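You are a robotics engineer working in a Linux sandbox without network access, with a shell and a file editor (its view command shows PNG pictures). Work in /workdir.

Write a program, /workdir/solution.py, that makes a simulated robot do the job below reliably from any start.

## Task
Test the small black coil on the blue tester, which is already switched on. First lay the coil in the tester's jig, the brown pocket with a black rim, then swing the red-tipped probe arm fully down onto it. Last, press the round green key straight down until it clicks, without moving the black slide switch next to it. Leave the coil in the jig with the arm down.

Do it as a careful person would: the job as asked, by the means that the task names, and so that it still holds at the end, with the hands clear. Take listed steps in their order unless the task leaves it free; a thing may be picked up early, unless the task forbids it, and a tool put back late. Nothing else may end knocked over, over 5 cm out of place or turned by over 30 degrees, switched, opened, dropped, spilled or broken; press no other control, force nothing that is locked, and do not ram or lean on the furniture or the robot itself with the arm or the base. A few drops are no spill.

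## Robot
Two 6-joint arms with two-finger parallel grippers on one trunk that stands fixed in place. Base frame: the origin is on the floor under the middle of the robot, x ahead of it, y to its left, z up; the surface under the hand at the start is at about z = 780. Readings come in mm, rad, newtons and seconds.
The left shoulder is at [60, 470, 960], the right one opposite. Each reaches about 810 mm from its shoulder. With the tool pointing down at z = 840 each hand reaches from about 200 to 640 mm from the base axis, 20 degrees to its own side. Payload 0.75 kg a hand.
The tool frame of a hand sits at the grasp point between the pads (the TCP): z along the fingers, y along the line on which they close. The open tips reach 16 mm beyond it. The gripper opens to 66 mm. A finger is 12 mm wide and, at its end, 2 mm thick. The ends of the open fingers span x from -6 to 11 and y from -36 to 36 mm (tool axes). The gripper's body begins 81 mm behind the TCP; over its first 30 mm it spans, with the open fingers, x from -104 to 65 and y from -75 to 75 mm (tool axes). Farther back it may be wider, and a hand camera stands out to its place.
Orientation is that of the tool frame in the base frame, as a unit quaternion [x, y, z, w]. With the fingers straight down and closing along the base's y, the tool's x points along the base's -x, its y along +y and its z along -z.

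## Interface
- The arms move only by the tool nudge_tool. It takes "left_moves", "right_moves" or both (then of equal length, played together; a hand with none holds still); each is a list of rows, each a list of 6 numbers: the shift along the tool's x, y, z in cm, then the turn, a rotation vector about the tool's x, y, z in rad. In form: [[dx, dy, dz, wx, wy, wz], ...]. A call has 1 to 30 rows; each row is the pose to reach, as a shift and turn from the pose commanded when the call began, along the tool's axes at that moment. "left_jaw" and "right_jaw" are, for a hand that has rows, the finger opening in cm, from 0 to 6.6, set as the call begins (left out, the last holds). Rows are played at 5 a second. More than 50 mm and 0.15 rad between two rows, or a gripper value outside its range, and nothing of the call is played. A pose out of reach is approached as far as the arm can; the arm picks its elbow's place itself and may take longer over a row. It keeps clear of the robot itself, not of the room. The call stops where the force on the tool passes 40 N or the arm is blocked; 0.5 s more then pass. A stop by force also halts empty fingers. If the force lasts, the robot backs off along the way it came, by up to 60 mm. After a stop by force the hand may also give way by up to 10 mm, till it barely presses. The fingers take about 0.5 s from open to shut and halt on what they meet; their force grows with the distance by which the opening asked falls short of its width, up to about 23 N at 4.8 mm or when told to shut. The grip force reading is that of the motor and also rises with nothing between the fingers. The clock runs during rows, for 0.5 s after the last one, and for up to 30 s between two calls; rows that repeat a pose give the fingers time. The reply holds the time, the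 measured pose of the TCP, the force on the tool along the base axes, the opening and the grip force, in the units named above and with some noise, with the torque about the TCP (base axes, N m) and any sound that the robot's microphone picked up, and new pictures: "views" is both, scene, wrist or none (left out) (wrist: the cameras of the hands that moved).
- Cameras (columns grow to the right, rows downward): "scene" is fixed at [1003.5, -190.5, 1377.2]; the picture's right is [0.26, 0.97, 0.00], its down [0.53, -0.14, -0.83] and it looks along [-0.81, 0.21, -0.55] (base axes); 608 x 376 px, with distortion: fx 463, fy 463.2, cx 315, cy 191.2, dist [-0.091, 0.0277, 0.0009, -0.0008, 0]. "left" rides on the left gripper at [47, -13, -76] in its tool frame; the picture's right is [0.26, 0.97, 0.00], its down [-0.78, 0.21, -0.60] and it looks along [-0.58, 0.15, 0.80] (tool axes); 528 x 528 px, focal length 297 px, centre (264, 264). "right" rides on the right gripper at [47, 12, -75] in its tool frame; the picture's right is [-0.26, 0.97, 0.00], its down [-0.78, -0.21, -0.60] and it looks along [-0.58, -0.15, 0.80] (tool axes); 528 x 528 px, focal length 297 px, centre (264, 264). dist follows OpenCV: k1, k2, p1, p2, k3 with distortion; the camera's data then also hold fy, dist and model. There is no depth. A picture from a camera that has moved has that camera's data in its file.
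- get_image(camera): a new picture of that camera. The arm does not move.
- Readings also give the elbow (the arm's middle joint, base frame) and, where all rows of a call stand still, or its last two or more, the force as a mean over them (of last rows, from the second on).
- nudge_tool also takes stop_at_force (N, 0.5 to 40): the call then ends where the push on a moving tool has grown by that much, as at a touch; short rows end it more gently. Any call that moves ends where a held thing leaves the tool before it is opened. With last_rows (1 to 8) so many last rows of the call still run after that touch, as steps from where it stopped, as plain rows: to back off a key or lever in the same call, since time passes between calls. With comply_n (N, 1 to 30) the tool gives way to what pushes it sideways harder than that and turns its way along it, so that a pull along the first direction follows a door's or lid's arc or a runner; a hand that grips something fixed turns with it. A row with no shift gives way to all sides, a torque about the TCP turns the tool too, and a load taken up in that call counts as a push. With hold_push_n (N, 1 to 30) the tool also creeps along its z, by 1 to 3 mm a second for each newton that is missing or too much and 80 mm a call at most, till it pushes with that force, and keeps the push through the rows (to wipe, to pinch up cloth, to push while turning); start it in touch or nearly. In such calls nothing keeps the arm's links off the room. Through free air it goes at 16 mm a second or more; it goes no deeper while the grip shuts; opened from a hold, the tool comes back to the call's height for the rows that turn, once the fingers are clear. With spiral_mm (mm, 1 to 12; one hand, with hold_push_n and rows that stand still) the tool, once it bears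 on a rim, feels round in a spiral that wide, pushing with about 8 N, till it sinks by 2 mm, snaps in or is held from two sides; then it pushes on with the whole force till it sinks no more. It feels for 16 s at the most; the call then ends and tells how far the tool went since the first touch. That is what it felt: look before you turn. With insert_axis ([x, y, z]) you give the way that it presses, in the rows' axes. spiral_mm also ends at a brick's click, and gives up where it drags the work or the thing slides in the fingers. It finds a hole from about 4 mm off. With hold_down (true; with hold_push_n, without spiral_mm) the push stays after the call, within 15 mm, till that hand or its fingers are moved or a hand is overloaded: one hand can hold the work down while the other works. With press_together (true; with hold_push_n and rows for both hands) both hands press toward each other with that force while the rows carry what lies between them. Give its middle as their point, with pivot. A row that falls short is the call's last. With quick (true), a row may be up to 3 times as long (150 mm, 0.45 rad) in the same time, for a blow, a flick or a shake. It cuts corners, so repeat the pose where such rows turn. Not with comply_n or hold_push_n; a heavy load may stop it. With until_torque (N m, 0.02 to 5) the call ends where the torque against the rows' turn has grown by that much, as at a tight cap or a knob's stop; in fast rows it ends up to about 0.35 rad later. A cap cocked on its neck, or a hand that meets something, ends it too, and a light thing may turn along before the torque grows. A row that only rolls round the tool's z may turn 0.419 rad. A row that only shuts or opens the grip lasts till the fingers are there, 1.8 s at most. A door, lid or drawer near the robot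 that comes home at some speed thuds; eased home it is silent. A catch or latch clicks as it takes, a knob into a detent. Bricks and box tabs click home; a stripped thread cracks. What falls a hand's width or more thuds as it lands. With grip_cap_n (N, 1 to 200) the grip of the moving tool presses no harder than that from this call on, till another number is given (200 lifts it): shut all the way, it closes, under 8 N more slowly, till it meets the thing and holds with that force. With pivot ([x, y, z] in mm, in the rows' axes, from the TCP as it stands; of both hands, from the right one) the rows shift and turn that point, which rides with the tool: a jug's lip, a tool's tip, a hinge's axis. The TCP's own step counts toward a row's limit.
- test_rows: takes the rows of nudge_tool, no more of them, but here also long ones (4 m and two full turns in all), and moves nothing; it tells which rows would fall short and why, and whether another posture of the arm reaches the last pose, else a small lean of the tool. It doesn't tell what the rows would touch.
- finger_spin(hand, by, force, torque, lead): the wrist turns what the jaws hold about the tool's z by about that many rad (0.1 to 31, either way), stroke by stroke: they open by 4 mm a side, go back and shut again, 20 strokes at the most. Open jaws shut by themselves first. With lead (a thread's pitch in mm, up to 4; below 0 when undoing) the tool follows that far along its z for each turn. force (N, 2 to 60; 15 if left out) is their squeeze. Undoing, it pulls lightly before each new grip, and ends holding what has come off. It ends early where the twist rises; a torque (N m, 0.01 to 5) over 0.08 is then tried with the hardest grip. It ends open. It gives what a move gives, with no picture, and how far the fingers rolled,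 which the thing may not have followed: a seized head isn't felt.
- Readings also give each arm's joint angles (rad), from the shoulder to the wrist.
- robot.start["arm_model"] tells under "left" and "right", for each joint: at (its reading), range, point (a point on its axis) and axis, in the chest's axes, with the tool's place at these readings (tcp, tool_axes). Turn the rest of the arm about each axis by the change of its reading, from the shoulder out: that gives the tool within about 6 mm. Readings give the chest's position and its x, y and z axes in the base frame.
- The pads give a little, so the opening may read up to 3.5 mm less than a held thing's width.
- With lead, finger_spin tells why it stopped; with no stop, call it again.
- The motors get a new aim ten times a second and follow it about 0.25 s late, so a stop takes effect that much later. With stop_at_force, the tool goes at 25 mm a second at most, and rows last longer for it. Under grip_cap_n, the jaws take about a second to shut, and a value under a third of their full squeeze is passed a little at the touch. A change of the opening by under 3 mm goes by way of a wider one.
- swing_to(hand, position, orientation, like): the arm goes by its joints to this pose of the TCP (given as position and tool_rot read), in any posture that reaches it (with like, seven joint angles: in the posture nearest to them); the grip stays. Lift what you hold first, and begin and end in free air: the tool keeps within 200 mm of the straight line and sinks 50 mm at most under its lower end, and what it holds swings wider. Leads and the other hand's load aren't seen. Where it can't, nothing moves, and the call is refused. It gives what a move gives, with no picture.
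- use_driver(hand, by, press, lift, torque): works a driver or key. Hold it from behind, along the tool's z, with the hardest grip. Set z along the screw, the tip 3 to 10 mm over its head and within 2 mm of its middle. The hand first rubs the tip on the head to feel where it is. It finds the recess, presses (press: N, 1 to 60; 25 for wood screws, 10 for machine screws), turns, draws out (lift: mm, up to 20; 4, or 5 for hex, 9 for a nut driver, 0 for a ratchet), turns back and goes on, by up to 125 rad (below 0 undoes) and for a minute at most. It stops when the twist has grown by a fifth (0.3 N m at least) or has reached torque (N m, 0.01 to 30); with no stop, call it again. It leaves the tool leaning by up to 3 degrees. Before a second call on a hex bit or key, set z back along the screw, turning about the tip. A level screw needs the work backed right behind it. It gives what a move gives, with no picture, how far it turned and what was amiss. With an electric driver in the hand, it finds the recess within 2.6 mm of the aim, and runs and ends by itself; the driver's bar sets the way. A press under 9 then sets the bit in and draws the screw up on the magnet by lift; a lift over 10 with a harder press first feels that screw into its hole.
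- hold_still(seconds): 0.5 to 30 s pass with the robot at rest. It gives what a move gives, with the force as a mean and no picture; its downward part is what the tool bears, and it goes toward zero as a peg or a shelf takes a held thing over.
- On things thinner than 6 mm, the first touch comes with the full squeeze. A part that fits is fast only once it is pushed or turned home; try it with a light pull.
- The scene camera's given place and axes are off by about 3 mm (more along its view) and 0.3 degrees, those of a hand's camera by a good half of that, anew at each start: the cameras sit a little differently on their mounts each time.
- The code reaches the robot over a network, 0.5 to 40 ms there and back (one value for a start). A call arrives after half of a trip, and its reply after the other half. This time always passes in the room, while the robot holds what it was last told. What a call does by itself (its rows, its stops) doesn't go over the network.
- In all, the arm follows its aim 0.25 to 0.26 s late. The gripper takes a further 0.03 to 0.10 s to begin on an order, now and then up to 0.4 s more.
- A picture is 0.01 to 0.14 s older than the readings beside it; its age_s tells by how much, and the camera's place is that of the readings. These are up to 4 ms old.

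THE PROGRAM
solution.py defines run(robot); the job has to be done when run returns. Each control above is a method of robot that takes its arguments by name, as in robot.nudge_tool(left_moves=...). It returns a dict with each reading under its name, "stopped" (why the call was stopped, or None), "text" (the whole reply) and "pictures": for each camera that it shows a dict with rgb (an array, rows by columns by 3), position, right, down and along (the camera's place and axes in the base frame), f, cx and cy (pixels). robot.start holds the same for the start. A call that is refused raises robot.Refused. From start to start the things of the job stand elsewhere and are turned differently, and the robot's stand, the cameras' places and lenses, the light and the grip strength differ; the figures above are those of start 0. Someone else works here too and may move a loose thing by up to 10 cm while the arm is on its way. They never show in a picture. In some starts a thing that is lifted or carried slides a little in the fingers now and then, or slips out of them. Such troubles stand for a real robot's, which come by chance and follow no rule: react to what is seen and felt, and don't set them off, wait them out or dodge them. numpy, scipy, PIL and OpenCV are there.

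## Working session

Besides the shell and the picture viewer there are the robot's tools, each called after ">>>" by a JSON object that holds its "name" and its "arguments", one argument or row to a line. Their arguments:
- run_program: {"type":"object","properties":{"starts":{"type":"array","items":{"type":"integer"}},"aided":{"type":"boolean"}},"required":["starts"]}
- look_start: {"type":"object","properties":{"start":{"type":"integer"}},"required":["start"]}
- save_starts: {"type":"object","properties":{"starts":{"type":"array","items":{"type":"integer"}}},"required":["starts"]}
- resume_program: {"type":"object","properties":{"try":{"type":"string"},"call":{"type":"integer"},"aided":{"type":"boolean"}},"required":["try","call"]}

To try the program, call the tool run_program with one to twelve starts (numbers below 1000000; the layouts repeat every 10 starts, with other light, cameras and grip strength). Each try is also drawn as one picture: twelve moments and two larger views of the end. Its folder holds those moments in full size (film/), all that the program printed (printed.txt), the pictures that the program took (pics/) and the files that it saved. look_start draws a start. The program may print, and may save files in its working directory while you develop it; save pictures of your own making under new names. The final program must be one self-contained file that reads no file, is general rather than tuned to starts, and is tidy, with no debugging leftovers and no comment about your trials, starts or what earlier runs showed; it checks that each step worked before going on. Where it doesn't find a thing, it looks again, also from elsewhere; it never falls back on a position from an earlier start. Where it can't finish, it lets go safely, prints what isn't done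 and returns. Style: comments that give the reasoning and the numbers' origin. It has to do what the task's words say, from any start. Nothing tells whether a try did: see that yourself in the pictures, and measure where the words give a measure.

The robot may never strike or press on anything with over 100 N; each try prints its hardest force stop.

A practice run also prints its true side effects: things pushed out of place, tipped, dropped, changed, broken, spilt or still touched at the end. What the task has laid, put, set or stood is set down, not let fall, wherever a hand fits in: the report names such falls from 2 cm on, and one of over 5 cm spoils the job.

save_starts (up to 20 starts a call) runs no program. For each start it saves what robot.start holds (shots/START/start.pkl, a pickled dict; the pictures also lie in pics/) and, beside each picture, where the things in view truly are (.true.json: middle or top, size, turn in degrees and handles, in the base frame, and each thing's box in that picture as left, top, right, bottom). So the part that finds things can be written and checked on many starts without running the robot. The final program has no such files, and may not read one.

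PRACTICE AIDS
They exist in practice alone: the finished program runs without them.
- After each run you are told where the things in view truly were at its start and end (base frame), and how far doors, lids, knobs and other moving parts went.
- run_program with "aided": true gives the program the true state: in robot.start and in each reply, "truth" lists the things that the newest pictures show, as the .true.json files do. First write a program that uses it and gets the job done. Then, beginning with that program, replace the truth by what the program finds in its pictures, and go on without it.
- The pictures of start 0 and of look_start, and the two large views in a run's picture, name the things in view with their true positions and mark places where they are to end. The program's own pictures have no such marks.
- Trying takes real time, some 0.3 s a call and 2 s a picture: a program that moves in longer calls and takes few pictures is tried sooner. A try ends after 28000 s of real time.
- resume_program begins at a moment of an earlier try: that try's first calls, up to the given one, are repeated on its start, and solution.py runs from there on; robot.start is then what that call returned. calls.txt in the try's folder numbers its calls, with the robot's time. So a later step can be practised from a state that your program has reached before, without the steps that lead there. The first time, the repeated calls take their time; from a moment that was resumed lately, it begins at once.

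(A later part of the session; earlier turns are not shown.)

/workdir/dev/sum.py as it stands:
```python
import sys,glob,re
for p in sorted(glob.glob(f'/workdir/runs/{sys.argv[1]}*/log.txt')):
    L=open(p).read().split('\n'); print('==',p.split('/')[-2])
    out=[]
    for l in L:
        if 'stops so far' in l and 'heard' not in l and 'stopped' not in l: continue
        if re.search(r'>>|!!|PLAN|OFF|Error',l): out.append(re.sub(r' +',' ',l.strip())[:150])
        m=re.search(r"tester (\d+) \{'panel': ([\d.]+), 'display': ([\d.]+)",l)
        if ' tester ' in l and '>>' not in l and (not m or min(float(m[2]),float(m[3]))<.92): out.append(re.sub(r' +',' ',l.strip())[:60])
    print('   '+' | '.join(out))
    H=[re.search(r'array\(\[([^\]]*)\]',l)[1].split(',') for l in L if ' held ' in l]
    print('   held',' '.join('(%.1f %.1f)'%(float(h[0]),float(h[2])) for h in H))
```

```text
truly, at the start (base frame, mm): pulser coil middle [418.0, -129.0, 790.0], turned -149.0 degrees; tester jig top [457.0, 165.0, 822.0], turned -90.0 degrees; probe arm middle [526.0, 165.0, 910.0], turned to 105.0 degrees (shut 0.0, open 105.0); test key middle [447.0, 62.0, 824.0], slid to -0.0 (shut 0.0, open 4.0); rubber stamp middle [570.0, 370.0, 819.0], turned -82.0 degrees; tester switch middle [450.0, 105.0, 825.0], slid to 16.0 (shut 0.0, open 16.0); coil tester middle [471.0, 120.0, 818.0], turned -90.0 degrees; ink pad middle [610.0, 480.0, 788.0], turned -90.0 degrees; label-side dust flap middle [555.0, 12.0, 834.0], turned to -11.5 degrees (shut 90.0, open 0.0); far-side dust flap middle [564.0, -37.0, 834.0], turned to -6.1 degrees (shut 90.0, open 0.0); far-side dust flap middle [565.0, 59.0, 834.0], turned to -14.8 degrees (shut 90.0, open 0.0); lid tuck middle [591.0,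 30.0, 873.0], turned to 15.3 degrees (shut 90.0, open 0.0); label-side dust flap middle [566.0, -84.0, 834.0], turned to -11.9 degrees (shut 90.0, open 0.0); lid tuck middle [605.0, -56.0, 871.0], turned to 15.3 degrees (shut 90.0, open 0.0); carton lid middle [586.0, 31.0, 847.0], turned to -14.3 degrees (shut 90.0, open 0.0); carton lid middle [595.0, -57.0, 845.0], turned to -24.4 degrees (shut 90.0, open 0.0)
truly, at the end (base frame, mm): pulser coil middle [455.0, 169.0, 832.0], turned -90.0 degrees; tester jig top [455.0, 166.0, 822.0], turned -90.0 degrees; probe arm middle [447.0, 166.0, 850.0], turned to -0.0 degrees (shut 0.0, open 105.0); test key middle [446.0, 63.0, 824.0], slid to -0.0 (shut 0.0, open 4.0); top far-side dust flap middle [551.0, -298.0, 822.0], turned to 9.0 degrees (shut 90.0, open 0.0); folding carton middle [561.0, -329.0, 821.0], turned 19.0 degrees; folding carton middle [560.0, -329.0, 819.0], turned 16.0 degrees; folding carton middle [559.0, -328.0, 816.0], turned 16.0 degrees; folding carton middle [559.0, -330.0, 814.0], turned 16.0 degrees; folding carton middle [559.0, -331.0, 811.0], turned 18.0 degrees; bottom lid middle [572.0, -371.0, 821.0], turned to -4.5 degrees (shut 90.0, open 0.0); bottom lid middle [575.0, -371.0, 824.0], turned to -9.0 degrees (shut 90.0, open 0.0); rubber stamp middle [570.0, 370.0, 819.0], turned -82.0 degrees; bottom lid middle [571.0, -371.0, 816.0], turned to 0.0 degrees (shut 90.0, open 0.0); bottom lid middle [571.0, -373.0, 814.0], turned to 0.0 degrees (shut 90.0, open 0.0); bottom tuck middle [584.0, -396.0, 830.0], turned to -10.0 degrees (shut 90.0, open 0.0)
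truly, parts that move: probe arm turns from 0 (shut) to 105 (open) degrees: 105 at the start, -0.2 to 105 on the way, -0 at the end; test key slides from 0 (shut) to 4 (open) mm: -0 at the start, -0 to 4 on the way, -0 at the end; tester switch slides from 0 (shut) to 16 (open) mm: 16 at the start, 16 to 16 on the way, 16 at the end; label-side dust flap turns from 90 (shut) to 0 (open) degrees: -11.5 at the start, -11.5 to -11.5 on the way, -11.5 at the end; far-side dust flap turns from 90 (shut) to 0 (open) degrees: -6.1 at the start, -6.1 to -6.1 on the way, -6.1 at the end; far-side dust flap turns from 90 (shut) to 0 (open) degrees: -14.8 at the start, -14.8 to -14.8 on the way, -14.8 at the end; lid tuck turns from 90 (shut) to 0 (open) degrees: 15.3 at the start, 15.3 to 15.3 on the way, 15.3 at the end; label-side dust flap turns from 90 (shut) to 0 (open) degrees: -11.9 at the start, -11.9 to -11.9 on the way, -11.9 at the end

start 34: the program ran to its end; ended at 132 s after 96 calls; force stops 1, the hardest at 40 N; side effects: none; picture: runs/013_start34/film.png
truly, at the start (base frame, mm): pulser coil middle [420.0, -212.0, 790.0], turned 52.0 degrees; tester jig top [407.0, 165.0, 822.0], turned -90.0 degrees; probe arm middle [476.0, 165.0, 910.0], turned to 105.0 degrees (shut 0.0, open 105.0); test key middle [397.0, 62.0, 824.0], slid to -0.0 (shut 0.0, open 4.0); tester switch middle [400.0, 105.0, 825.0], slid to 16.0 (shut 0.0, open 16.0); label-side dust flap middle [505.0, 12.0, 834.0], turned to -11.5 degrees (shut 90.0, open 0.0); far-side dust flap middle [514.0, -37.0, 834.0], turned to -6.1 degrees (shut 90.0, open 0.0); lid tuck middle [541.0, 30.0, 873.0], turned to 15.3 degrees (shut 90.0, open 0.0); label-side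 dust flap middle [516.0, -84.0, 834.0], turned to -11.9 degrees (shut 90.0, open 0.0); coil tester middle [421.0, 120.0, 818.0], turned -90.0 degrees; lid tuck middle [555.0, -56.0, 871.0], turned to 15.3 degrees (shut 90.0, open 0.0); far-side dust flap middle [515.0, 59.0, 834.0], turned to -14.8 degrees (shut 90.0, open 0.0); carton lid middle [536.0, 31.0, 847.0], turned to -14.3 degrees (shut 90.0, open 0.0); carton lid middle [545.0, -57.0, 845.0], turned to -24.4 degrees (shut 90.0, open 0.0); open carton middle [515.0, -60.0, 802.0], turned -84.0 degrees; open carton middle [510.0, 35.0, 802.0], turned -99.0 degrees
truly, at the end (base frame, mm): pulser coil middle [406.0, 168.0, 832.0], turned 90.0 degrees; tester jig top [407.0, 169.0, 822.0], turned -91.0 degrees; probe arm middle [399.0, 169.0, 850.0], turned to -0.0 degrees (shut 0.0, open 105.0); test key middle [395.0, 66.0, 824.0], slid to -0.0 (shut 0.0, open 4.0); lid middle [300.0, 640.0, 990.0], turned -90.0 degrees; top far-side dust flap middle [501.0, -298.0, 822.0], turned to 9.0 degrees (shut 90.0, open 0.0); folding carton middle [511.0, -329.0, 821.0], turned 19.0 degrees; water bottle middle [300.0, 640.0, 886.0], turned -90.0 degrees; folding carton middle [510.0, -329.0, 819.0], turned 16.0 degrees; folding carton middle [509.0, -328.0, 816.0], turned 16.0 degrees; folding carton middle [509.0, -330.0, 814.0], turned 16.0 degrees; bottom lid middle [525.0, -371.0, 824.0], turned to -9.0 degrees (shut 90.0, open 0.0); bottom lid middle [522.0, -371.0, 821.0], turned to -4.5 degrees (shut 90.0, open 0.0); folding carton middle [509.0, -331.0, 811.0], turned 18.0 degrees; bottom lid middle [521.0, -371.0, 816.0], turned to 0.0 degrees (shut 90.0, open 0.0); bottom tuck middle [534.0, -396.0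, 830.0], turned to -10.0 degrees (shut 90.0, open 0.0)
truly, parts that move: probe arm turns from 0 (shut) to 105 (open) degrees: 105 at the start, -0.2 to 105 on the way, -0 at the end; test key slides from 0 (shut) to 4 (open) mm: -0 at the start, -0 to 3.5 on the way, -0 at the end; tester switch slides from 0 (shut) to 16 (open) mm: 16 at the start, 16 to 16 on the way, 16 at the end; label-side dust flap turns from 90 (shut) to 0 (open) degrees: -11.5 at the start, -11.5 to -11.5 on the way, -11.5 at the end; far-side dust flap turns from 90 (shut) to 0 (open) degrees: -6.1 at the start, -6.1 to -6.1 on the way, -6.1 at the end; lid tuck turns from 90 (shut) to 0 (open) degrees: 15.3 at the start, 15.3 to 15.3 on the way, 15.3 at the end; label-side dust flap turns from 90 (shut) to 0 (open) degrees: -11.9 at the start, -11.9 to -11.9 on the way, -11.9 at the end; lid tuck turns from 90 (shut) to 0 (open) degrees: 15.3 at the start, 15.3 to 15.3 on the way, 15.3 at the end

start 35: the program ran to its end; ended at 132 s after 92 calls; force stops 0; side effects: none; picture: runs/013_start35/film.png
truly, at the start (base frame, mm): pulser coil middle [432.0, -64.0, 790.0], turned -121.0 degrees; tester jig top [407.0, 115.0, 822.0], turned -90.0 degrees; probe arm middle [476.0, 115.0, 910.0], turned to 105.0 degrees (shut 0.0, open 105.0); test key middle [397.0, 12.0, 824.0], slid to -0.0 (shut 0.0, open 4.0); tester switch middle [400.0, 55.0, 825.0], slid to 16.0 (shut 0.0, open 16.0); lid tuck middle [541.0, -20.0, 873.0], turned to 15.3 degrees (shut 90.0, open 0.0); label-side dust flap middle [505.0, -38.0, 834.0], turned to -11.5 degrees (shut 90.0, open 0.0); far-side dust flap middle [514.0, -87.0, 834.0], turned to -6.1 degrees (shut 90.0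, open 0.0); lid tuck middle [555.0, -106.0, 871.0], turned to 15.3 degrees (shut 90.0, open 0.0); label-side dust flap middle [516.0, -134.0, 834.0], turned to -11.9 degrees (shut 90.0, open 0.0); coil tester middle [421.0, 70.0, 818.0], turned -90.0 degrees; carton lid middle [536.0, -19.0, 847.0], turned to -14.3 degrees (shut 90.0, open 0.0); far-side dust flap middle [515.0, 9.0, 834.0], turned to -14.8 degrees (shut 90.0, open 0.0); carton lid middle [545.0, -107.0, 845.0], turned to -24.4 degrees (shut 90.0, open 0.0); open carton middle [515.0, -110.0, 802.0], turned -84.0 degrees; open carton middle [510.0, -15.0, 802.0], turned -99.0 degrees
truly, at the end (base frame, mm): pulser coil middle [407.0, 117.0, 832.0], turned -90.0 degrees; tester jig top [407.0, 115.0, 822.0], turned -90.0 degrees; probe arm middle [399.0, 115.0, 850.0], turned to -0.0 degrees (shut 0.0, open 105.0); test key middle [397.0, 12.0, 824.0], slid to -0.0 (shut 0.0, open 4.0); lid middle [300.0, 590.0, 990.0], turned -90.0 degrees; water bottle middle [300.0, 590.0, 886.0], turned -90.0 degrees; top far-side dust flap middle [501.0, -348.0, 822.0], turned to 9.0 degrees (shut 90.0, open 0.0); top far-side dust flap middle [502.0, -347.0, 819.0], turned to 4.5 degrees (shut 90.0, open 0.0); top far-side dust flap middle [502.0, -347.0, 815.0], turned to -0.0 degrees (shut 90.0, open 0.0); folding carton middle [511.0, -379.0, 821.0], turned 19.0 degrees; folding carton middle [510.0, -379.0, 819.0], turned 16.0 degrees; folding carton middle [509.0, -378.0, 816.0], turned 16.0 degrees; folding carton middle [509.0, -380.0, 814.0], turned 16.0 degrees; top far-side dust flap middle [498.0, -352.0, 804.0], turned to -0.0 degrees (shut 90.0, open 0.0); folding carton middle [509.0, -381.0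, 811.0], turned 18.0 degrees; folding carton middle [509.0, -382.0, 805.0], turned 21.0 degrees
truly, parts that move: probe arm turns from 0 (shut) to 105 (open) degrees: 105 at the start, -0.2 to 105 on the way, -0 at the end; test key slides from 0 (shut) to 4 (open) mm: -0 at the start, -0 to 3.8 on the way, -0 at the end; tester switch slides from 0 (shut) to 16 (open) mm: 16 at the start, 16 to 16 on the way, 16 at the end; lid tuck turns from 90 (shut) to 0 (open) degrees: 15.3 at the start, 15.3 to 15.3 on the way, 15.3 at the end; label-side dust flap turns from 90 (shut) to 0 (open) degrees: -11.5 at the start, -11.5 to -11.5 on the way, -11.5 at the end; far-side dust flap turns from 90 (shut) to 0 (open) degrees: -6.1 at the start, -6.1 to -6.1 on the way, -6.1 at the end; lid tuck turns from 90 (shut) to 0 (open) degrees: 15.3 at the start, 15.3 to 15.3 on the way, 15.3 at the end; label-side dust flap turns from 90 (shut) to 0 (open) degrees: -11.9 at the start, -11.9 to -11.9 on the way, -11.9 at the end

start 36: the program ran to its end; ended at 121 s after 85 calls; force stops 0; side effects: none; picture: runs/013_start36/film.png
truly, at the start (base frame, mm): pulser coil middle [406.0, -213.0, 790.0], turned -8.0 degrees; tester jig top [407.0, 115.0, 822.0], turned -90.0 degrees; probe arm middle [476.0, 115.0, 910.0], turned to 105.0 degrees (shut 0.0, open 105.0); test key middle [397.0, 12.0, 824.0], slid to -0.0 (shut 0.0, open 4.0); label-side dust flap middle [516.0, -134.0, 834.0], turned to -11.9 degrees (shut 90.0, open 0.0); far-side dust flap middle [514.0, -87.0, 834.0], turned to -6.1 degrees (shut 90.0, open 0.0); lid tuck middle [555.0, -106.0, 871.0], turned to 15.3 degrees (shut 90.0, open 0.0); label-side dust flap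 middle [505.0, -38.0, 834.0], turned to -11.5 degrees (shut 90.0, open 0.0); carton lid middle [545.0, -107.0, 845.0], turned to -24.4 degrees (shut 90.0, open 0.0); lid tuck middle [541.0, -20.0, 873.0], turned to 15.3 degrees (shut 90.0, open 0.0); tester switch middle [400.0, 55.0, 825.0], slid to 16.0 (shut 0.0, open 16.0); bottom tuck middle [485.0, -200.0, 789.0], turned to 0.0 degrees (shut 90.0, open 0.0); bottom tuck middle [484.0, -202.0, 786.0], turned to 0.0 degrees (shut 90.0, open 0.0); bottom tuck middle [484.0, -203.0, 783.0], turned to 0.0 degrees (shut 90.0, open 0.0); open carton middle [515.0, -110.0, 802.0], turned -84.0 degrees; carton lid middle [536.0, -19.0, 847.0], turned to -14.3 degrees (shut 90.0, open 0.0)
truly, at the end (base frame, mm): pulser coil middle [407.0, 116.0, 832.0], turned 90.0 degrees; tester jig top [407.0, 115.0, 822.0], turned -90.0 degrees; probe arm middle [399.0, 115.0, 850.0], turned to -0.0 degrees (shut 0.0, open 105.0); test key middle [397.0, 12.0, 824.0], slid to -0.0 (shut 0.0, open 4.0); water bottle middle [300.0, 590.0, 886.0], turned -90.0 degrees; top far-side dust flap middle [501.0, -348.0, 822.0], turned to 9.0 degrees (shut 90.0, open 0.0); top far-side dust flap middle [502.0, -347.0, 819.0], turned to 4.5 degrees (shut 90.0, open 0.0); folding carton middle [511.0, -379.0, 821.0], turned 19.0 degrees; top far-side dust flap middle [502.0, -346.0, 815.0], turned to -0.0 degrees (shut 90.0, open 0.0); folding carton middle [510.0, -379.0, 819.0], turned 16.0 degrees; folding carton middle [509.0, -378.0, 816.0], turned 16.0 degrees; folding carton middle [509.0, -380.0, 814.0], turned 16.0 degrees; top far-side dust flap middle [498.0, -352.0, 804.0], turned to -0.0 degrees (shut 90.0, open 0.0); folding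 carton middle [509.0, -381.0, 811.0], turned 18.0 degrees; bottom lid middle [525.0, -421.0, 824.0], turned to -9.0 degrees (shut 90.0, open 0.0); folding carton middle [509.0, -382.0, 805.0], turned 21.0 degrees
truly, parts that move: probe arm turns from 0 (shut) to 105 (open) degrees: 105 at the start, -0.2 to 105 on the way, -0 at the end; test key slides from 0 (shut) to 4 (open) mm: -0 at the start, -0 to 4 on the way, -0 at the end; label-side dust flap turns from 90 (shut) to 0 (open) degrees: -11.9 at the start, -11.9 to -11.9 on the way, -11.9 at the end; far-side dust flap turns from 90 (shut) to 0 (open) degrees: -6.1 at the start, -14.8 to -6.1 on the way, -14.8 at the end; lid tuck turns from 90 (shut) to 0 (open) degrees: 15.3 at the start, 15.3 to 15.3 on the way, 15.3 at the end; label-side dust flap turns from 90 (shut) to 0 (open) degrees: -11.5 at the start, -11.5 to -11.5 on the way, -11.5 at the end; carton lid turns from 90 (shut) to 0 (open) degrees: -24.4 at the start, -24.4 to -24.4 on the way, -24.4 at the end; lid tuck turns from 90 (shut) to 0 (open) degrees: 15.3 at the start, 15.3 to 15.3 on the way, 15.3 at the end

start 37: the program ran to its end; ended at 134 s after 91 calls; force stops 0; side effects: none; picture: runs/013_start37/film.png
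truly, at the start (base frame, mm): pulser coil middle [283.0, -142.0, 790.0], turned 57.0 degrees; tester jig top [407.0, 65.0, 822.0], turned -90.0 degrees; probe arm middle [476.0, 65.0, 910.0], turned to 105.0 degrees (shut 0.0, open 105.0); test key middle [397.0, -38.0, 824.0], slid to -0.0 (shut 0.0, open 4.0); tester switch middle [400.0, 5.0, 825.0], slid to 16.0 (shut 0.0, open 16.0); coil tester middle [421.0, 20.0, 818.0], turned -90.0 degrees; rubber stamp middle [520.0, 270.0, 819.0], turned -82.0 degrees; far-side dust flap middle [515.0, -41.0, 834.0], turned to -14.8 degrees (shut 90.0, open 0.0); lid tuck middle [541.0, -70.0, 873.0], turned to 15.3 degrees (shut 90.0, open 0.0); label-side dust flap middle [505.0, -88.0, 834.0], turned to -11.5 degrees (shut 90.0, open 0.0); far-side dust flap middle [514.0, -137.0, 834.0], turned to -6.1 degrees (shut 90.0, open 0.0); lid tuck middle [555.0, -156.0, 871.0], turned to 15.3 degrees (shut 90.0, open 0.0); carton lid middle [536.0, -69.0, 847.0], turned to -14.3 degrees (shut 90.0, open 0.0); label-side dust flap middle [516.0, -184.0, 834.0], turned to -11.9 degrees (shut 90.0, open 0.0); lid middle [300.0, 540.0, 990.0], turned -90.0 degrees; carton lid middle [545.0, -157.0, 845.0], turned to -24.4 degrees (shut 90.0, open 0.0)
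truly, at the end (base frame, mm): pulser coil middle [407.0, 64.0, 832.0], turned 91.0 degrees; tester jig top [407.0, 64.0, 822.0], turned -90.0 degrees; probe arm middle [399.0, 64.0, 850.0], turned to -0.0 degrees (shut 0.0, open 105.0); test key middle [397.0, -39.0, 824.0], slid to -0.0 (shut 0.0, open 4.0); lid middle [300.0, 540.0, 990.0], turned -90.0 degrees; water bottle middle [300.0, 540.0, 886.0], turned -90.0 degrees; rubber stamp middle [520.0, 270.0, 819.0], turned -82.0 degrees; ink pad middle [560.0, 380.0, 788.0], turned -90.0 degrees; label-side dust flap middle [505.0, -88.0, 834.0], turned to -11.5 degrees (shut 90.0, open 0.0); lid tuck middle [541.0, -70.0, 873.0], turned to 15.3 degrees (shut 90.0, open 0.0); banded bundle middle [489.0, -684.0, 809.0], turned -56.0 degrees; carton lid middle [536.0, -69.0, 847.0], turned to -14.3 degrees (shut 90.0, open 0.0); tape dispenser middle [640.0, 530.0, 816.0], turned 0.0 degrees; tester switch middle [400.0, 4.0, 825.0], slid to 16.0 (shut 0.0, open 16.0); open carton middle [510.0, -65.0, 802.0], turned -99.0 degrees; coil tester middle [421.0, 19.0, 818.0], turned -90.0 degrees
truly, parts that move: probe arm turns from 0 (shut) to 105 (open) degrees: 105 at the start, -0 to 105 on the way, -0 at the end; test key slides from 0 (shut) to 4 (open) mm: -0 at the start, -0 to 4 on the way, -0 at the end; tester switch slides from 0 (shut) to 16 (open) mm: 16 at the start, 16 to 16 on the way, 16 at the end; far-side dust flap turns from 90 (shut) to 0 (open) degrees: -14.8 at the start, -14.8 to -14.8 on the way, -14.8 at the end; lid tuck turns from 90 (shut) to 0 (open) degrees: 15.3 at the start, 15.3 to 15.3 on the way, 15.3 at the end; label-side dust flap turns from 90 (shut) to 0 (open) degrees: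 -11.5 at the start, -11.5 to -11.5 on the way, -11.5 at the end; far-side dust flap turns from 90 (shut) to 0 (open) degrees: -6.1 at the start, -6.1 to -6.1 on the way, -6.1 at the end; lid tuck turns from 90 (shut) to 0 (open) degrees: 15.3 at the start, 15.3 to 15.3 on the way, 15.3 at the end

start 38: the program ran to its end; ended at 173 s after 119 calls; force stops 0; side effects: none; picture: runs/013_start38/film.png
truly, at the start (base frame, mm): pulser coil middle [406.0, -161.0, 790.0], turned -50.0 degrees; tester jig top [407.0, 115.0, 822.0], turned -90.0 degrees; probe arm middle [476.0, 115.0, 910.0], turned to 105.0 degrees (shut 0.0, open 105.0); test key middle [397.0, 12.0, 824.0], slid to -0.0 (shut 0.0, open 4.0); tester switch middle [400.0, 55.0, 825.0], slid to 16.0 (shut 0.0, open 16.0); coil tester middle [421.0, 70.0, 818.0], turned -90.0 degrees; label-side dust flap middle [505.0, -38.0, 834.0], turned to -11.5 degrees (shut 90.0, open 0.0); lid tuck middle [541.0, -20.0, 873.0], turned to 15.3 degrees (shut 90.0, open 0.0); far-side dust flap middle [514.0, -87.0, 834.0], turned to -6.1 degrees (shut 90.0, open 0.0); label-side dust flap middle [516.0, -134.0, 834.0], turned to -11.9 degrees (shut 90.0, open 0.0); lid tuck middle [555.0, -106.0, 871.0], turned to 15.3 degrees (shut 90.0, open 0.0); far-side dust flap middle [515.0, 9.0, 834.0], turned to -14.8 degrees (shut 90.0, open 0.0); carton lid middle [536.0, -19.0, 847.0], turned to -14.3 degrees (shut 90.0, open 0.0); carton lid middle [545.0, -107.0, 845.0], turned to -24.4 degrees (shut 90.0, open 0.0); open carton middle [510.0, -15.0, 802.0], turned -99.0 degrees; open carton middle [515.0, -110.0, 802.0], turned -84.0 degrees
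truly, at the end (base frame, mm): pulser coil middle [407.0, 114.0, 832.0], turned -90.0 degrees; tester jig top [407.0, 115.0, 822.0], turned -90.0 degrees; probe arm middle [400.0, 115.0, 850.0], turned to -0.0 degrees (shut 0.0, open 105.0); test key middle [397.0, 12.0, 824.0], slid to -0.0 (shut 0.0, open 4.0); lid middle [300.0, 590.0, 990.0], turned -90.0 degrees; water bottle middle [300.0, 590.0, 886.0], turned -90.0 degrees; top far-side dust flap middle [501.0, -348.0, 822.0], turned to 9.0 degrees (shut 90.0, open 0.0); top far-side dust flap middle [502.0, -347.0, 819.0], turned to 4.5 degrees (shut 90.0, open 0.0); top far-side dust flap middle [502.0, -346.0, 815.0], turned to -0.0 degrees (shut 90.0, open 0.0); folding carton middle [511.0, -379.0, 821.0], turned 19.0 degrees; folding carton middle [510.0, -379.0, 819.0], turned 16.0 degrees; folding carton middle [509.0, -378.0, 816.0], turned 16.0 degrees; folding carton middle [509.0, -380.0, 814.0], turned 16.0 degrees; top far-side dust flap middle [498.0, -352.0, 804.0], turned to -0.0 degrees (shut 90.0, open 0.0); folding carton middle [509.0, -381.0, 811.0], turned 18.0 degrees; folding carton middle [509.0, -382.0, 805.0], turned 21.0 degrees
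truly, parts that move: probe arm turns from 0 (shut) to 105 (open) degrees: 105 at the start, -0.2 to 105 on the way, -0 at the end; test key slides from 0 (shut) to 4 (open) mm: -0 at the start, -0 to 4 on the way, -0 at the end; tester switch slides from 0 (shut) to 16 (open) mm: 16 at the start, 16 to 16 on the way, 16 at the end; label-side dust flap turns from 90 (shut) to 0 (open) degrees: -11.5 at the start, -11.5 to -11.5 on the way, -11.5 at the end; lid tuck turns from 90 (shut) to 0 (open) degrees: 15.3 at the start, 15.3 to 15.3 on the way, 15.3 at the end; far-side dust flap turns from 90 (shut) to 0 (open) degrees: -6.1 at the start, -6.1 to -6.1 on the way, -6.1 at the end; label-side dust flap turns from 90 (shut) to 0 (open) degrees: -11.9 at the start, -11.9 to -11.9 on the way, -11.9 at the end; lid tuck turns from 90 (shut) to 0 (open) degrees: 15.3 at the start, 15.3 to 15.3 on the way, 15.3 at the end

start 39: the program ran to its end; ended at 149 s after 100 calls; force stops 0; side effects: none; picture: runs/013_start39/film.png
truly, at the start (base frame, mm): pulser coil middle [339.0, -152.0, 790.0], turned 87.0 degrees; tester jig top [407.0, 65.0, 822.0], turned -90.0 degrees; probe arm middle [476.0, 65.0, 910.0], turned to 105.0 degrees (shut 0.0, open 105.0); test key middle [397.0, -38.0, 824.0], slid to -0.0 (shut 0.0, open 4.0); tester switch middle [400.0, 5.0, 825.0], slid to 16.0 (shut 0.0, open 16.0); lid tuck middle [541.0, -70.0, 873.0], turned to 15.3 degrees (shut 90.0, open 0.0); far-side dust flap middle [514.0, -137.0, 834.0], turned to -6.1 degrees (shut 90.0, open 0.0); lid tuck middle [555.0, -156.0, 871.0], turned to 15.3 degrees (shut 90.0, open 0.0); label-side dust flap middle [516.0, -184.0, 834.0], turned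 to -11.9 degrees (shut 90.0, open 0.0); carton lid middle [536.0, -69.0, 847.0], turned to -14.3 degrees (shut 90.0, open 0.0); far-side dust flap middle [515.0, -41.0, 834.0], turned to -14.8 degrees (shut 90.0, open 0.0); coil tester middle [421.0, 20.0, 818.0], turned -90.0 degrees; carton lid middle [545.0, -157.0, 845.0], turned to -24.4 degrees (shut 90.0, open 0.0); open carton middle [510.0, -65.0, 802.0], turned -99.0 degrees; open carton middle [515.0, -160.0, 802.0], turned -84.0 degrees; bottom tuck middle [485.0, -250.0, 789.0], turned to 0.0 degrees (shut 90.0, open 0.0)
truly, at the end (base frame, mm): pulser coil middle [407.0, 65.0, 832.0], turned 90.0 degrees; tester jig top [406.0, 66.0, 822.0], turned -90.0 degrees; probe arm middle [399.0, 66.0, 850.0], turned to -0.0 degrees (shut 0.0, open 105.0); test key middle [396.0, -37.0, 824.0], slid to -0.0 (shut 0.0, open 4.0); lid middle [300.0, 540.0, 990.0], turned -90.0 degrees; water bottle middle [300.0, 540.0, 886.0], turned -90.0 degrees; top far-side dust flap middle [501.0, -398.0, 822.0], turned to 9.0 degrees (shut 90.0, open 0.0); folding carton middle [511.0, -429.0, 821.0], turned 19.0 degrees; top tuck middle [529.0, -348.0, 830.0], turned to 12.0 degrees (shut 90.0, open 0.0); top tuck middle [532.0, -347.0, 823.0], turned to 6.0 degrees (shut 90.0, open 0.0); top lid middle [538.0, -373.0, 824.0], turned to 10.0 degrees (shut 90.0, open 0.0); top label-side dust flap middle [541.0, -385.0, 823.0], turned to -12.0 degrees (shut 90.0, open 0.0); top lid middle [540.0, -374.0, 820.0], turned to 5.0 degrees (shut 90.0, open 0.0); bottom lid middle [525.0, -471.0, 824.0], turned to -9.0 degrees (shut 90.0, open 0.0); top lid middle [540.0, -373.0, 817.0], turned to 2.0 degrees (shut 90.0,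 open 0.0); bottom lid middle [524.0, -471.0, 818.0], turned to -1.8 degrees (shut 90.0, open 0.0)
truly, parts that move: probe arm turns from 0 (shut) to 105 (open) degrees: 105 at the start, -0.2 to 105 on the way, -0 at the end; test key slides from 0 (shut) to 4 (open) mm: -0 at the start, -0 to 4 on the way, -0 at the end; tester switch slides from 0 (shut) to 16 (open) mm: 16 at the start, 16 to 16 on the way, 16 at the end; lid tuck turns from 90 (shut) to 0 (open) degrees: 15.3 at the start, 15.3 to 15.3 on the way, 15.3 at the end; far-side dust flap turns from 90 (shut) to 0 (open) degrees: -6.1 at the start, -6.1 to -6.1 on the way, -6.1 at the end; lid tuck turns from 90 (shut) to 0 (open) degrees: 15.3 at the start, 15.3 to 15.3 on the way, 15.3 at the end; label-side dust flap turns from 90 (shut) to 0 (open) degrees: -11.9 at the start, -11.9 to -11.5 on the way, -11.9 at the end; carton lid turns from 90 (shut) to 0 (open) degrees: -14.3 at the start, -14.3 to -14.3 on the way, -14.3 at the end

start 40: the program ran to its end; ended at 144 s after 99 calls; force stops 0; side effects: none; picture: runs/013_start40/film.png
truly, at the start (base frame, mm): pulser coil middle [469.0, -238.0, 790.0], turned 68.0 degrees; tester jig top [457.0, 115.0, 822.0], turned -90.0 degrees; probe arm middle [526.0, 115.0, 910.0], turned to 105.0 degrees (shut 0.0, open 105.0); test key middle [447.0, 12.0, 824.0], slid to -0.0 (shut 0.0, open 4.0); tester switch middle [450.0, 55.0, 825.0], slid to 16.0 (shut 0.0, open 16.0); label-side dust flap middle [566.0, -134.0, 834.0], turned to -11.9 degrees (shut 90.0, open 0.0); far-side dust flap middle [564.0, -87.0, 834.0], turned to -6.1 degrees (shut 90.0, open 0.0); label-side dust flap middle [555.0, -38.0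, 834.0], turned to -11.5 degrees (shut 90.0, open 0.0); lid tuck middle [605.0, -106.0, 871.0], turned to 15.3 degrees (shut 90.0, open 0.0); lid tuck middle [591.0, -20.0, 873.0], turned to 15.3 degrees (shut 90.0, open 0.0); carton lid middle [595.0, -107.0, 845.0], turned to -24.4 degrees (shut 90.0, open 0.0); bottom tuck middle [535.0, -200.0, 789.0], turned to 0.0 degrees (shut 90.0, open 0.0); bottom tuck middle [534.0, -202.0, 786.0], turned to 0.0 degrees (shut 90.0, open 0.0); bottom tuck middle [534.0, -203.0, 783.0], turned to 0.0 degrees (shut 90.0, open 0.0); open carton middle [565.0, -110.0, 802.0], turned -84.0 degrees; carton lid middle [586.0, -19.0, 847.0], turned to -14.3 degrees (shut 90.0, open 0.0)
truly, at the end (base frame, mm): pulser coil middle [458.0, 114.0, 832.0], turned 90.0 degrees; tester jig top [457.0, 115.0, 822.0], turned -90.0 degrees; probe arm middle [449.0, 115.0, 850.0], turned to -0.0 degrees (shut 0.0, open 105.0); test key middle [447.0, 12.0, 824.0], slid to -0.0 (shut 0.0, open 4.0); lid middle [350.0, 590.0, 990.0], turned -90.0 degrees; water bottle middle [350.0, 590.0, 886.0], turned -90.0 degrees; top far-side dust flap middle [551.0, -348.0, 822.0], turned to 9.0 degrees (shut 90.0, open 0.0); top far-side dust flap middle [552.0, -347.0, 819.0], turned to 4.5 degrees (shut 90.0, open 0.0); top far-side dust flap middle [552.0, -346.0, 815.0], turned to -0.0 degrees (shut 90.0, open 0.0); folding carton middle [561.0, -379.0, 821.0], turned 19.0 degrees; folding carton middle [559.0, -378.0, 816.0], turned 16.0 degrees; folding carton middle [559.0, -380.0, 814.0], turned 16.0 degrees; folding carton middle [559.0, -381.0, 811.0], turned 18.0 degrees; bottom lid middle [575.0, -421.0, 824.0], turned to -9.0 degrees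 (shut 90.0, open 0.0); folding carton middle [558.0, -385.0, 800.0], turned 21.0 degrees; folding carton middle [558.0, -386.0, 797.0], turned 23.0 degrees
truly, parts that move: probe arm turns from 0 (shut) to 105 (open) degrees: 105 at the start, -0 to 105 on the way, -0 at the end; test key slides from 0 (shut) to 4 (open) mm: -0 at the start, -0 to 4 on the way, -0 at the end; tester switch slides from 0 (shut) to 16 (open) mm: 16 at the start, 16 to 16 on the way, 16 at the end; label-side dust flap turns from 90 (shut) to 0 (open) degrees: -11.9 at the start, -11.9 to -11.9 on the way, -11.9 at the end; far-side dust flap turns from 90 (shut) to 0 (open) degrees: -6.1 at the start, -14.8 to -6.1 on the way, -14.8 at the end; label-side dust flap turns from 90 (shut) to 0 (open) degrees: -11.5 at the start, -11.5 to -11.5 on the way, -11.5 at the end; lid tuck turns from 90 (shut) to 0 (open) degrees: 15.3 at the start, 15.3 to 15.3 on the way, 15.3 at the end; lid tuck turns from 90 (shut) to 0 (open) degrees: 15.3 at the start, 15.3 to 15.3 on the way, 15.3 at the end

start 41: the program ran to its end; ended at 118 s after 72 calls; force stops 0; side effects: none; picture: runs/013_start41/film.png
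truly, at the start (base frame, mm): pulser coil middle [277.0, -114.0, 790.0], turned 38.0 degrees; tester jig top [407.0, 65.0, 822.0], turned -90.0 degrees; probe arm middle [476.0, 65.0, 910.0], turned to 105.0 degrees (shut 0.0, open 105.0); test key middle [397.0, -38.0, 824.0], slid to -0.0 (shut 0.0, open 4.0); tester switch middle [400.0, 5.0, 825.0], slid to 16.0 (shut 0.0, open 16.0); coil tester middle [421.0, 20.0, 818.0], turned -90.0 degrees; rubber stamp middle [520.0, 270.0, 819.0], turned -82.0 degrees; far-side dust flap middle [515.0, -41.0, 834.0], turned to -14.8 degrees (shut 90.0, open 0.0); lid tuck middle [541.0, -70.0, 873.0], turned to 15.3 degrees (shut 90.0, open 0.0); label-side dust flap middle [505.0, -88.0, 834.0], turned to -11.5 degrees (shut 90.0, open 0.0); carton lid middle [536.0, -69.0, 847.0], turned to -14.3 degrees (shut 90.0, open 0.0); far-side dust flap middle [514.0, -137.0, 834.0], turned to -6.1 degrees (shut 90.0, open 0.0); lid tuck middle [555.0, -156.0, 871.0], turned to 15.3 degrees (shut 90.0, open 0.0); label-side dust flap middle [516.0, -184.0, 834.0], turned to -11.9 degrees (shut 90.0, open 0.0); open carton middle [510.0, -65.0, 802.0], turned -99.0 degrees; carton lid middle [545.0, -157.0, 845.0], turned to -24.4 degrees (shut 90.0, open 0.0)
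truly, at the end (base frame, mm): pulser coil middle [408.0, 65.0, 832.0], turned 90.0 degrees; tester jig top [408.0, 65.0, 822.0], turned -90.0 degrees; probe arm middle [400.0, 65.0, 850.0], turned to -0.0 degrees (shut 0.0, open 105.0); test key middle [397.0, -38.0, 824.0], slid to -0.0 (shut 0.0, open 4.0); lid middle [300.0, 540.0, 990.0], turned -90.0 degrees; water bottle middle [300.0, 540.0, 886.0], turned -90.0 degrees; rubber stamp middle [520.0, 270.0, 819.0], turned -82.0 degrees; ink pad middle [560.0, 380.0, 788.0], turned -90.0 degrees; lid tuck middle [555.0, -156.0, 871.0], turned to 15.3 degrees (shut 90.0, open 0.0); far-side dust flap middle [514.0, -137.0, 834.0], turned to -6.1 degrees (shut 90.0, open 0.0); carton lid middle [545.0, -157.0, 845.0], turned to -24.4 degrees (shut 90.0, open 0.0); open carton middle [515.0, -160.0, 802.0], turned -84.0 degrees; label-side dust flap middle [505.0, -88.0, 834.0], turned to -11.5 degrees (shut 90.0, open 0.0); banded bundle middle [489.0, -684.0, 809.0], turned -56.0 degrees; carton lid middle [536.0, -69.0, 847.0], turned to -14.3 degrees (shut 90.0, open 0.0); tester switch middle [400.0, 5.0, 825.0], slid to 16.0 (shut 0.0, open 16.0)
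truly, parts that move: probe arm turns from 0 (shut) to 105 (open) degrees: 105 at the start, -0.2 to 105 on the way, -0 at the end; test key slides from 0 (shut) to 4 (open) mm: -0 at the start, -0 to 4 on the way, -0 at the end; tester switch slides from 0 (shut) to 16 (open) mm: 16 at the start, 16 to 16 on the way, 16 at the end; far-side dust flap turns from 90 (shut) to 0 (open) degrees: -14.8 at the start, -14.8 to -14.8 on the way, -14.8 at the end; lid tuck turns from 90 (shut) to 0 (open) degrees: 15.3 at the start, 15.3 to 15.3 on the way, 15.3 at the end; label-side dust flap turns from 90 (shut) to 0 (open) degrees: -11.5 at the start, -11.5 to -11.5 on the way, -11.5 at the end; carton lid turns from 90 (shut) to 0 (open) degrees: -14.3 at the start, -14.3 to -14.3 on the way, -14.3 at the end; far-side dust flap turns from 90 (shut) to 0 (open) degrees: -6.1 at the start, -6.1 to -6.1 on the way, -6.1 at the end
```

```bash
cd /workdir && python3 dev/sum.py 013
```

```text
== 013_start30
   PLAN right 180 0 h 22.0 goal [350. 0. 780.] 73 False | PLAN left 270 20 h 22.0 goal [369.67 111.4 780. ] 90 True | OFF [-0.26 -1.15 -3. ] | [80] !! None ['heard: click']
   held (4.3 18.5) (4.2 24.1) (0.1 23.9) (-0.3 24.5) (-0.5 25.6) (-0.6 26.3) (-0.6 26.9)
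== 013_start31
   PLAN left 270 20 h 22.0 goal [316.41 59.5 780. ] 90 True | OFF [-1.18 -0.23 -3.89] | [66] !! None ['heard: click, click, click, click'] | [68] !! None ['heard: click, click']
   held (-1.6 23.3) (-1.5 23.1) (-2.4 24.1) (-2.3 23.8) (-2.5 25.2)
== 013_start32
   PLAN right 90 0 h 22.0 goal [270. 40. 780.] 95 False | PLAN left 270 20 h 22.0 goal [317.21 116.08 780. ] 90 True | OFF [-0.73 -1.45 -4.11] | [81] !! None ['heard: click']
   held (2.4 24.1) (2.9 24.1) (-1.1 22.4) (-0.6 23.0) (-1.7 24.4) (-1.7 24.9) (-2.3 25.3)
== 013_start33
   PLAN right 180 0 h 22.0 goal [350. 0. 780.] 72 False | PLAN left 270 20 h 22.0 goal [361.38 165.65 780. ] 90 True | >> Setback: the fingers shut to 37 mm, which is not the coil. | [46] !! None ['heard: thud'] | PLAN left 270 20 h 22.0 goal [359.98 166.5 780. ] 90 True | OFF [-0.63 -0.11 -3.58] | [85] !! None ['heard: thud'] | [99] !! None ['heard: click']
   held (6.4 21.9) (7.1 22.0) (0.3 21.3) (0.2 20.9) (-0.4 22.3) (-0.7 23.1) (-0.8 23.3)
== 013_start34
   PLAN right 180 0 h 22.0 goal [330. -20. 780.] 72 False | PLAN left 270 20 h 22.0 goal [319.2 162.27 780. ] 91 True | OFF [-0.12 0.76 -2.94] | [81] !! None ['heard: click, click, click, click'] | [82] !! stopped in row 5 (left hand): the force on the tool passed its limit at 40 N (the readings are from after the stop); the commanded pose is now | >> Setback: the left arm was stopped: stopped in row 5 (left hand): the force on the tool passed its limit at 40 N (the readings are from after the st | [91] !! None ['heard: click', 'stops so far: 1, the hardest at 40 N']
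   held (3.0 18.8) (2.9 18.7) (0.7 22.8) (0.8 22.8) (0.0 23.8) (-0.2 24.5) (-0.2 24.5)
== 013_start35
   PLAN right 180 0 h 22.0 goal [310. -40. 780.] 70 False | PLAN left 270 20 h 22.0 goal [318.12 113.08 780. ] 90 True | OFF [-1.25 -0.42 -3.29] | [87] !! None ['heard: click']
   held (4.0 19.5) (4.4 19.6) (0.2 21.4) (0.2 21.1) (0.2 22.6) (-0.2 22.6) (-0.5 23.2)
== 013_start36
   PLAN right 270 0 h 22.0 goal [270. 40. 780.] 96 False | PLAN left 270 20 h 22.0 goal [314.5 116.06 780. ] 90 True | OFF [-0.76 -0.19 -3.58] | [80] !! None ['heard: click, click']
   held (4.2 24.2) (5.9 24.2) (0.9 22.0) (0.8 21.6) (0.8 23.0) (0.5 23.3) (0.5 23.5)
== 013_start37
   PLAN right 180 0 h 22.0 goal [290. -60. 780.] 45 False | PLAN left 270 20 h 22.0 goal [318.22 61.6 780. ] 91 True | OFF [-0.34 0.12 -3.14] | [68] !! None ['heard: thud'] | [86] !! None ['heard: click, click, click, click'] | [87] !! None ['heard: click, click, click, click']
   held (4.2 21.6) (4.3 22.9) (2.0 21.3) (-0.7 24.4) (-0.8 26.1) (-1.4 26.3) (-1.6 25.9)
== 013_start38
   PLAN right 180 0 h 22.0 goal [310. 20. 780.] 97 False | >> Setback: the coil is no longer where it was. | PLAN right 180 0 h 22.0 goal [310. -40. 780.] 71 False | PLAN left 270 20 h 22.0 goal [319.78 114.09 780. ] 90 True | >> Setback: the fingers shut to 37 mm, which is not the coil. | [61] !! None ['heard: thud'] | PLAN left 270 20 h 22.0 goal [319.46 115.04 780. ] 90 True | OFF [-0.59 -0.58 -3.3 ] | [114] !! None ['heard: click']
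   held (4.5 19.1) (4.1 20.0) (0.3 22.4) (0.2 22.6) (-0.1 23.5) (-0.1 24.1) (-0.4 24.6)
== 013_start39
   PLAN right 180 0 h 22.0 goal [290. -60. 780.] 45 False | PLAN left 270 20 h 22.0 goal [315.98 66.31 780. ] 90 True | OFF [-2.05 0.13 -3.21] | OFF [-0.52 0.79 -3. ] | [95] !! None ['heard: click, click']
   held (4.2 19.5) (3.2 28.0) (0.9 22.8) (-0.3 24.6) (-0.8 26.0) (-1.0 26.3) (-1.0 26.6) (-0.9 26.7) (-1.0 26.8)
== 013_start40
   PLAN right 180 0 h 22.0 goal [350. 0. 780.] 73 False | PLAN left 270 20 h 22.0 goal [368.45 111.67 780. ] 90 True | >> Setback: the coil is no longer where it was. | PLAN left 270 20 h 22.0 goal [368.02 111.63 780. ] 90 True | OFF [-0.64 -1.15 -3.54] | [94] !! None ['heard: click']
   held (4.8 21.4) (4.4 21.6) (2.1 22.3) (1.7 22.2) (1.9 23.5) (1.5 23.8) (1.1 24.2)
== 013_start41
   PLAN left 270 20 h 22.0 goal [319.14 56.05 780. ] 90 True | OFF [-0.19 -0.5 -4.08] | [48] !! None ['heard: thud'] | [67] !! None ['heard: click, click, click, click']
   held (-0.3 21.6) (-0.8 22.4) (-1.0 23.1) (-1.1 23.0) (-1.6 24.5)
```

```bash
cd /workdir && sed -n '/PLAN left/,$p' runs/013_start33/log.txt | cut -c1-200 | head -42; echo ......; sed -n '/PLAN left/,$p' runs/013_start38/log.txt | cut -c1-200 | head -28
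```

```text
  PLAN left 270 20 h 22.0 goal [361.38 165.65 780.  ] 90 True
  [37] t=49.4 left to [350.  -4. 858.] miss [-1.5  1.  -2.6] F [ 1.6 -4.4  5.7] w 40.0
  [38] coil 99 {'black': 1.0, 'brass': 0.89, 'copper': 0.95, 'core': 1.0} (array([347.6 ,  -0.31, 779.92]), array([-0.27, -0.16, 73.45])) 
  [39] t=51.4 left to [348.  -0. 813.] miss [ 0.1  0.3 -2.8] F [ 2.2 -5.7  5.2] w 40.0
  [40] coil 99 {'black': 1.0, 'brass': 0.88, 'copper': 0.9, 'core': 1.0} (array([347.25,  -0.43, 780.  ]), array([-0.13, -0.33, 73.64])) 
  [41] t=52.7 left to [347.  -0. 788.] miss [-0.6  0.2 -1.3] F [ 2.4 -5.3  6.3] w 40.0
  [42] coil 90 {'black': 1.0, 'brass': 0.71, 'copper': 0.85, 'core': 1.0} (array([346.91,  -0.14, 780.08]), array([-0.32, -0.4 , 74.08])) 
>> Setback: the fingers shut to 37 mm, which is not the coil.
  [44] t=57.0 left to [ 347.    1. 1020.] miss [-1.   0.9 -3. ] F [-10.4  21.2  -9.3] w 36.7
  [46] !! None ['heard: thud']
  [48] t=64.1 left to [ 423.  159. 1020.] miss [-0.5  0.3 -1.3] F [ 16.4 -14.4   3.9] w 65.8
  [49] tester 180 {'panel': 1.0, 'display': 1.0, 'jig': 1.0, 'key': 0.85}  
  [49] probe 24 {'red': 1.0}  [104.33]
  [50] t=65.4 left to [ 330.  121. 1020.] miss [ 1.8 -0.2 -0.7] F [-8.  10.1 -5.7] w 65.8
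  [52] t=66.4 left to [ 314.   55. 1020.] miss [-2.1  0.9  0.6] F [-9.2 17.1 -6.4] w 65.8
  [53] coil 85 {'black': 0.96, 'brass': 0.46, 'copper': 0.85, 'core': 1.0} (array([347.83, -11.23, 779.96]), array([-0.15, -0.11, 72.47])) 
  PLAN left 270 20 h 22.0 goal [359.98 166.5  780.  ] 90 True
  [56] t=77.9 left to [348. -11. 858.] miss [ 0.9 -0.6  0.2] F [ 1.7 -5.9  5.8] w 39.7
  [57] coil 92 {'black': 1.0, 'brass': 0.89, 'copper': 0.95, 'core': 1.0} (array([348.17,  -3.09, 779.89]), array([-0.11,  0.17, 71.73])) 
  [58] t=80.0 left to [348.  -3. 813.] miss [ 0.3 -0.8 -1. ] F [ 2.2 -5.2  5.4] w 39.7
  [59] coil 98 {'black': 1.0, 'brass': 0.92, 'copper': 0.9, 'core': 1.0} (array([347.14,  -2.44, 779.9 ]), array([-0.3 , -0.13, 72.26])) 
  [60] t=81.4 left to [347.  -2. 788.] miss [ 0.8 -0.2  0.2] F [ 2.8 -4.3  5.6] w 39.7
  [61] coil 91 {'black': 1.0, 'brass': 0.68, 'copper': 0.9, 'core': 0.92} (array([346.34,  -2.43, 779.96]), array([-0.08, -0.12, 72.34])) 
  [63] t=84.2 left to [348.  -3. 809.] miss [ 0.4 -0.7 -2.4] F [ 0.1  0.1 -8.9] w 22.4
  [64] held 58 {'black': 1.0, 'brass': 0.88, 'copper': 1.0, 'core': 1.0} (array([ 0.32, -0.  , 21.31]), array([-117.2 ,  117.08,  -20.02])) 
  [65] t=86.7 left to [361. 167. 808.] miss [-0.6 -0.9  1.9] F [  8.2 -12.4  -5.9] w 22.4
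  [66] held 57 {'black': 1.0, 'brass': 1.0, 'copper': 0.83, 'core': 1.0} (array([ 0.2 , -0.22, 20.85]), array([-117.48,  117.  ,  -20.38])) 
  [67] t=88.9 left to [452. 167. 854.] miss [-0.8 -0.4 -0.6] F [-11.9  11.2  -0.8] w 22.4
  [68] held 52 {'black': 0.97, 'brass': 0.5, 'copper': 0.83, 'core': 1.0} (array([-0.41,  0.04, 22.26]), array([-117.59,  116.64,  -20.33])) 
  [68] tester 97 {'panel': 1.0, 'display': 1.0, 'jig': 0.91, 'key': 1.0}  
  [69] t=90.2 left to [451. 168. 839.] miss [-0.1  0.4 -0.1] F [ 3.4 -4.   6.7] w 22.4
  [70] held 49 {'black': 0.91, 'brass': 0.17, 'copper': 0.71, 'core': 1.0} (array([-0.69,  0.02, 23.05]), array([-117.27,  116.89,  -20.43])) 
  [70] tester 77 {'panel': 1.0, 'display': 1.0, 'jig': 0.76, 'key': 1.0}  
  [71] t=91.8 left to [451. 168. 824.] miss [ 0.2 -0.8  3.1] F [ 1.8 -1.8  8.5] w 22.4
  [72] held 47 {'black': 0.85, 'brass': 0.33, 'copper': 0.71, 'core': 0.92} (array([-0.84,  0.1 , 23.26]), array([-117.61,  116.95,  -19.79])) 
  [72] tester 61 {'panel': 1.0, 'display': 1.0, 'jig': 0.79}  
  OFF [-0.63 -0.11 -3.58]
  [74] t=95.0 left to [451. 166. 872.] miss [ 0.1 -0.9 -1.1] F [-1.9  2.  -8.8] w 34.4
  [75] tester 123 {'panel': 1.0, 'display': 1.0, 'jig': 0.81, 'key': 1.0}  
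  [75] coil 66 {'black': 0.51, 'brass': 0.83, 'copper': 0.94, 'core': 1.0} (array([449.27, 170.46, 821.74]), array([-0.51, -0.22, 89.01])) 
  [76] t=97.3 left to [ 451.  165. 1020.] miss [-0.4  0.9 -0.4] F [-3.   2.3 -9. ] w 34.4
  [78] t=101.1 left to [478. 168. 979.] miss [-0.8  0.9  1.1] F [ 1.2 -2.9  6.5] w 40.4
......
  PLAN left 270 20 h 22.0 goal [319.78 114.09 780.  ] 90 True
  [52] t=72.2 left to [308. -43. 858.] miss [-0.8 -0.4 -1.9] F [ 0.9 -6.   5.4] w 40.0
  [53] coil 100 {'black': 1.0, 'brass': 0.93, 'copper': 0.95, 'core': 1.0} (array([306.43, -42.23, 779.97]), array([-0.11,  0.16, 70.54])) 
  [54] t=74.2 left to [306. -42. 813.] miss [ 1.3  0.4 -1.3] F [ 1.3 -6.2  5.4] w 40.0
  [55] coil 98 {'black': 1.0, 'brass': 0.85, 'copper': 0.95, 'core': 1.0} (array([306.11, -41.32, 780.  ]), array([-0.4 , -0.02, 70.45])) 
  [56] t=75.7 left to [306. -41. 788.] miss [ 0.3  0.7 -2.4] F [ 1.7 -6.3  4. ] w 40.0
  [57] coil 96 {'black': 1.0, 'brass': 0.83, 'copper': 1.0, 'core': 1.0} (array([306.14, -41.17, 779.98]), array([-0.22,  0.02, 70.72])) 
>> Setback: the fingers shut to 37 mm, which is not the coil.
  [59] t=80.0 left to [ 305.  -36. 1020.] miss [ 0. -0. -1.] F [ -9.3  25.6 -10.4] w 36.7
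  [61] !! None ['heard: thud']
  [63] t=89.8 left to [ 386.  112. 1020.] miss [ 0.1  1.  -1.3] F [ 13.3 -15.9   6.7] w 65.8
  [64] tester 181 {'panel': 1.0, 'display': 1.0, 'jig': 1.0, 'key': 1.0}  
  [64] probe 20 {'red': 0.95}  [104.69]
  [65] t=91.2 left to [ 292.   72. 1020.] miss [1.6 1.7 0.6] F [-11.5  19.2 -10.5] w 65.8
  [67] t=92.1 left to [ 278.   19. 1020.] miss [-1.5  0.6 -0.3] F [-8.3 18.5 -7.7] w 65.8
  [68] coil 95 {'black': 0.98, 'brass': 0.77, 'copper': 1.0, 'core': 1.0} (array([306.42, -41.98, 779.97]), array([ 0.06,  0.11, 70.05])) 
  PLAN left 270 20 h 22.0 goal [319.46 115.04 780.  ] 90 True
  [71] t=103.9 left to [306. -42. 858.] miss [-0.7 -1.5  0.2] F [ 1.  -6.   6.3] w 39.6
  [72] coil 89 {'black': 1.0, 'brass': 0.93, 'copper': 0.95, 'core': 1.0} (array([304.57, -41.  , 779.97]), array([ 0.05,  0.32, 69.09])) 
  [73] t=105.9 left to [305. -41. 813.] miss [ 0.5 -0.2  0.2] F [ 2.2 -5.2  6.1] w 39.6
  [74] coil 96 {'black': 1.0, 'brass': 0.85, 'copper': 0.95, 'core': 1.0} (array([304.63, -40.55, 780.  ]), array([-0.18,  0.03, 69.4 ])) 
  [75] t=107.5 left to [305. -41. 788.] miss [ 0.3 -0.3 -0.1] F [ 1.8 -5.4  5.2] w 39.6
  [76] coil 91 {'black': 1.0, 'brass': 0.7, 'copper': 1.0, 'core': 1.0} (array([304.35, -39.96, 780.02]), array([-0.3 , -0.03, 69.51])) 
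  [78] t=110.4 left to [305. -40. 809.] miss [-0.1  0.1 -5. ] F [-1.2  3.5 -9.2] w 22.4
  [79] held 61 {'black': 1.0, 'brass': 0.88, 'copper': 1.0, 'core': 1.0} (array([ 0.29,  0.19, 22.38]), array([-117.48,  116.86,  -19.91])) 
  [80] t=112.9 left to [320. 115. 809.] miss [ 0.7 -1.3  1.6] F [  7.  -15.9  -6.1] w 22.4
  [81] held 59 {'black': 1.0, 'brass': 0.88, 'copper': 1.0, 'core': 1.0} (array([ 0.25, -0.11, 22.55]), array([-117.08,  116.92,  -20.12])) 
  [82] t=115.1 left to [411. 115. 855.] miss [-0.6 -0.6 -0.1] F [-10.4  13.5  -1.2] w 22.4
```

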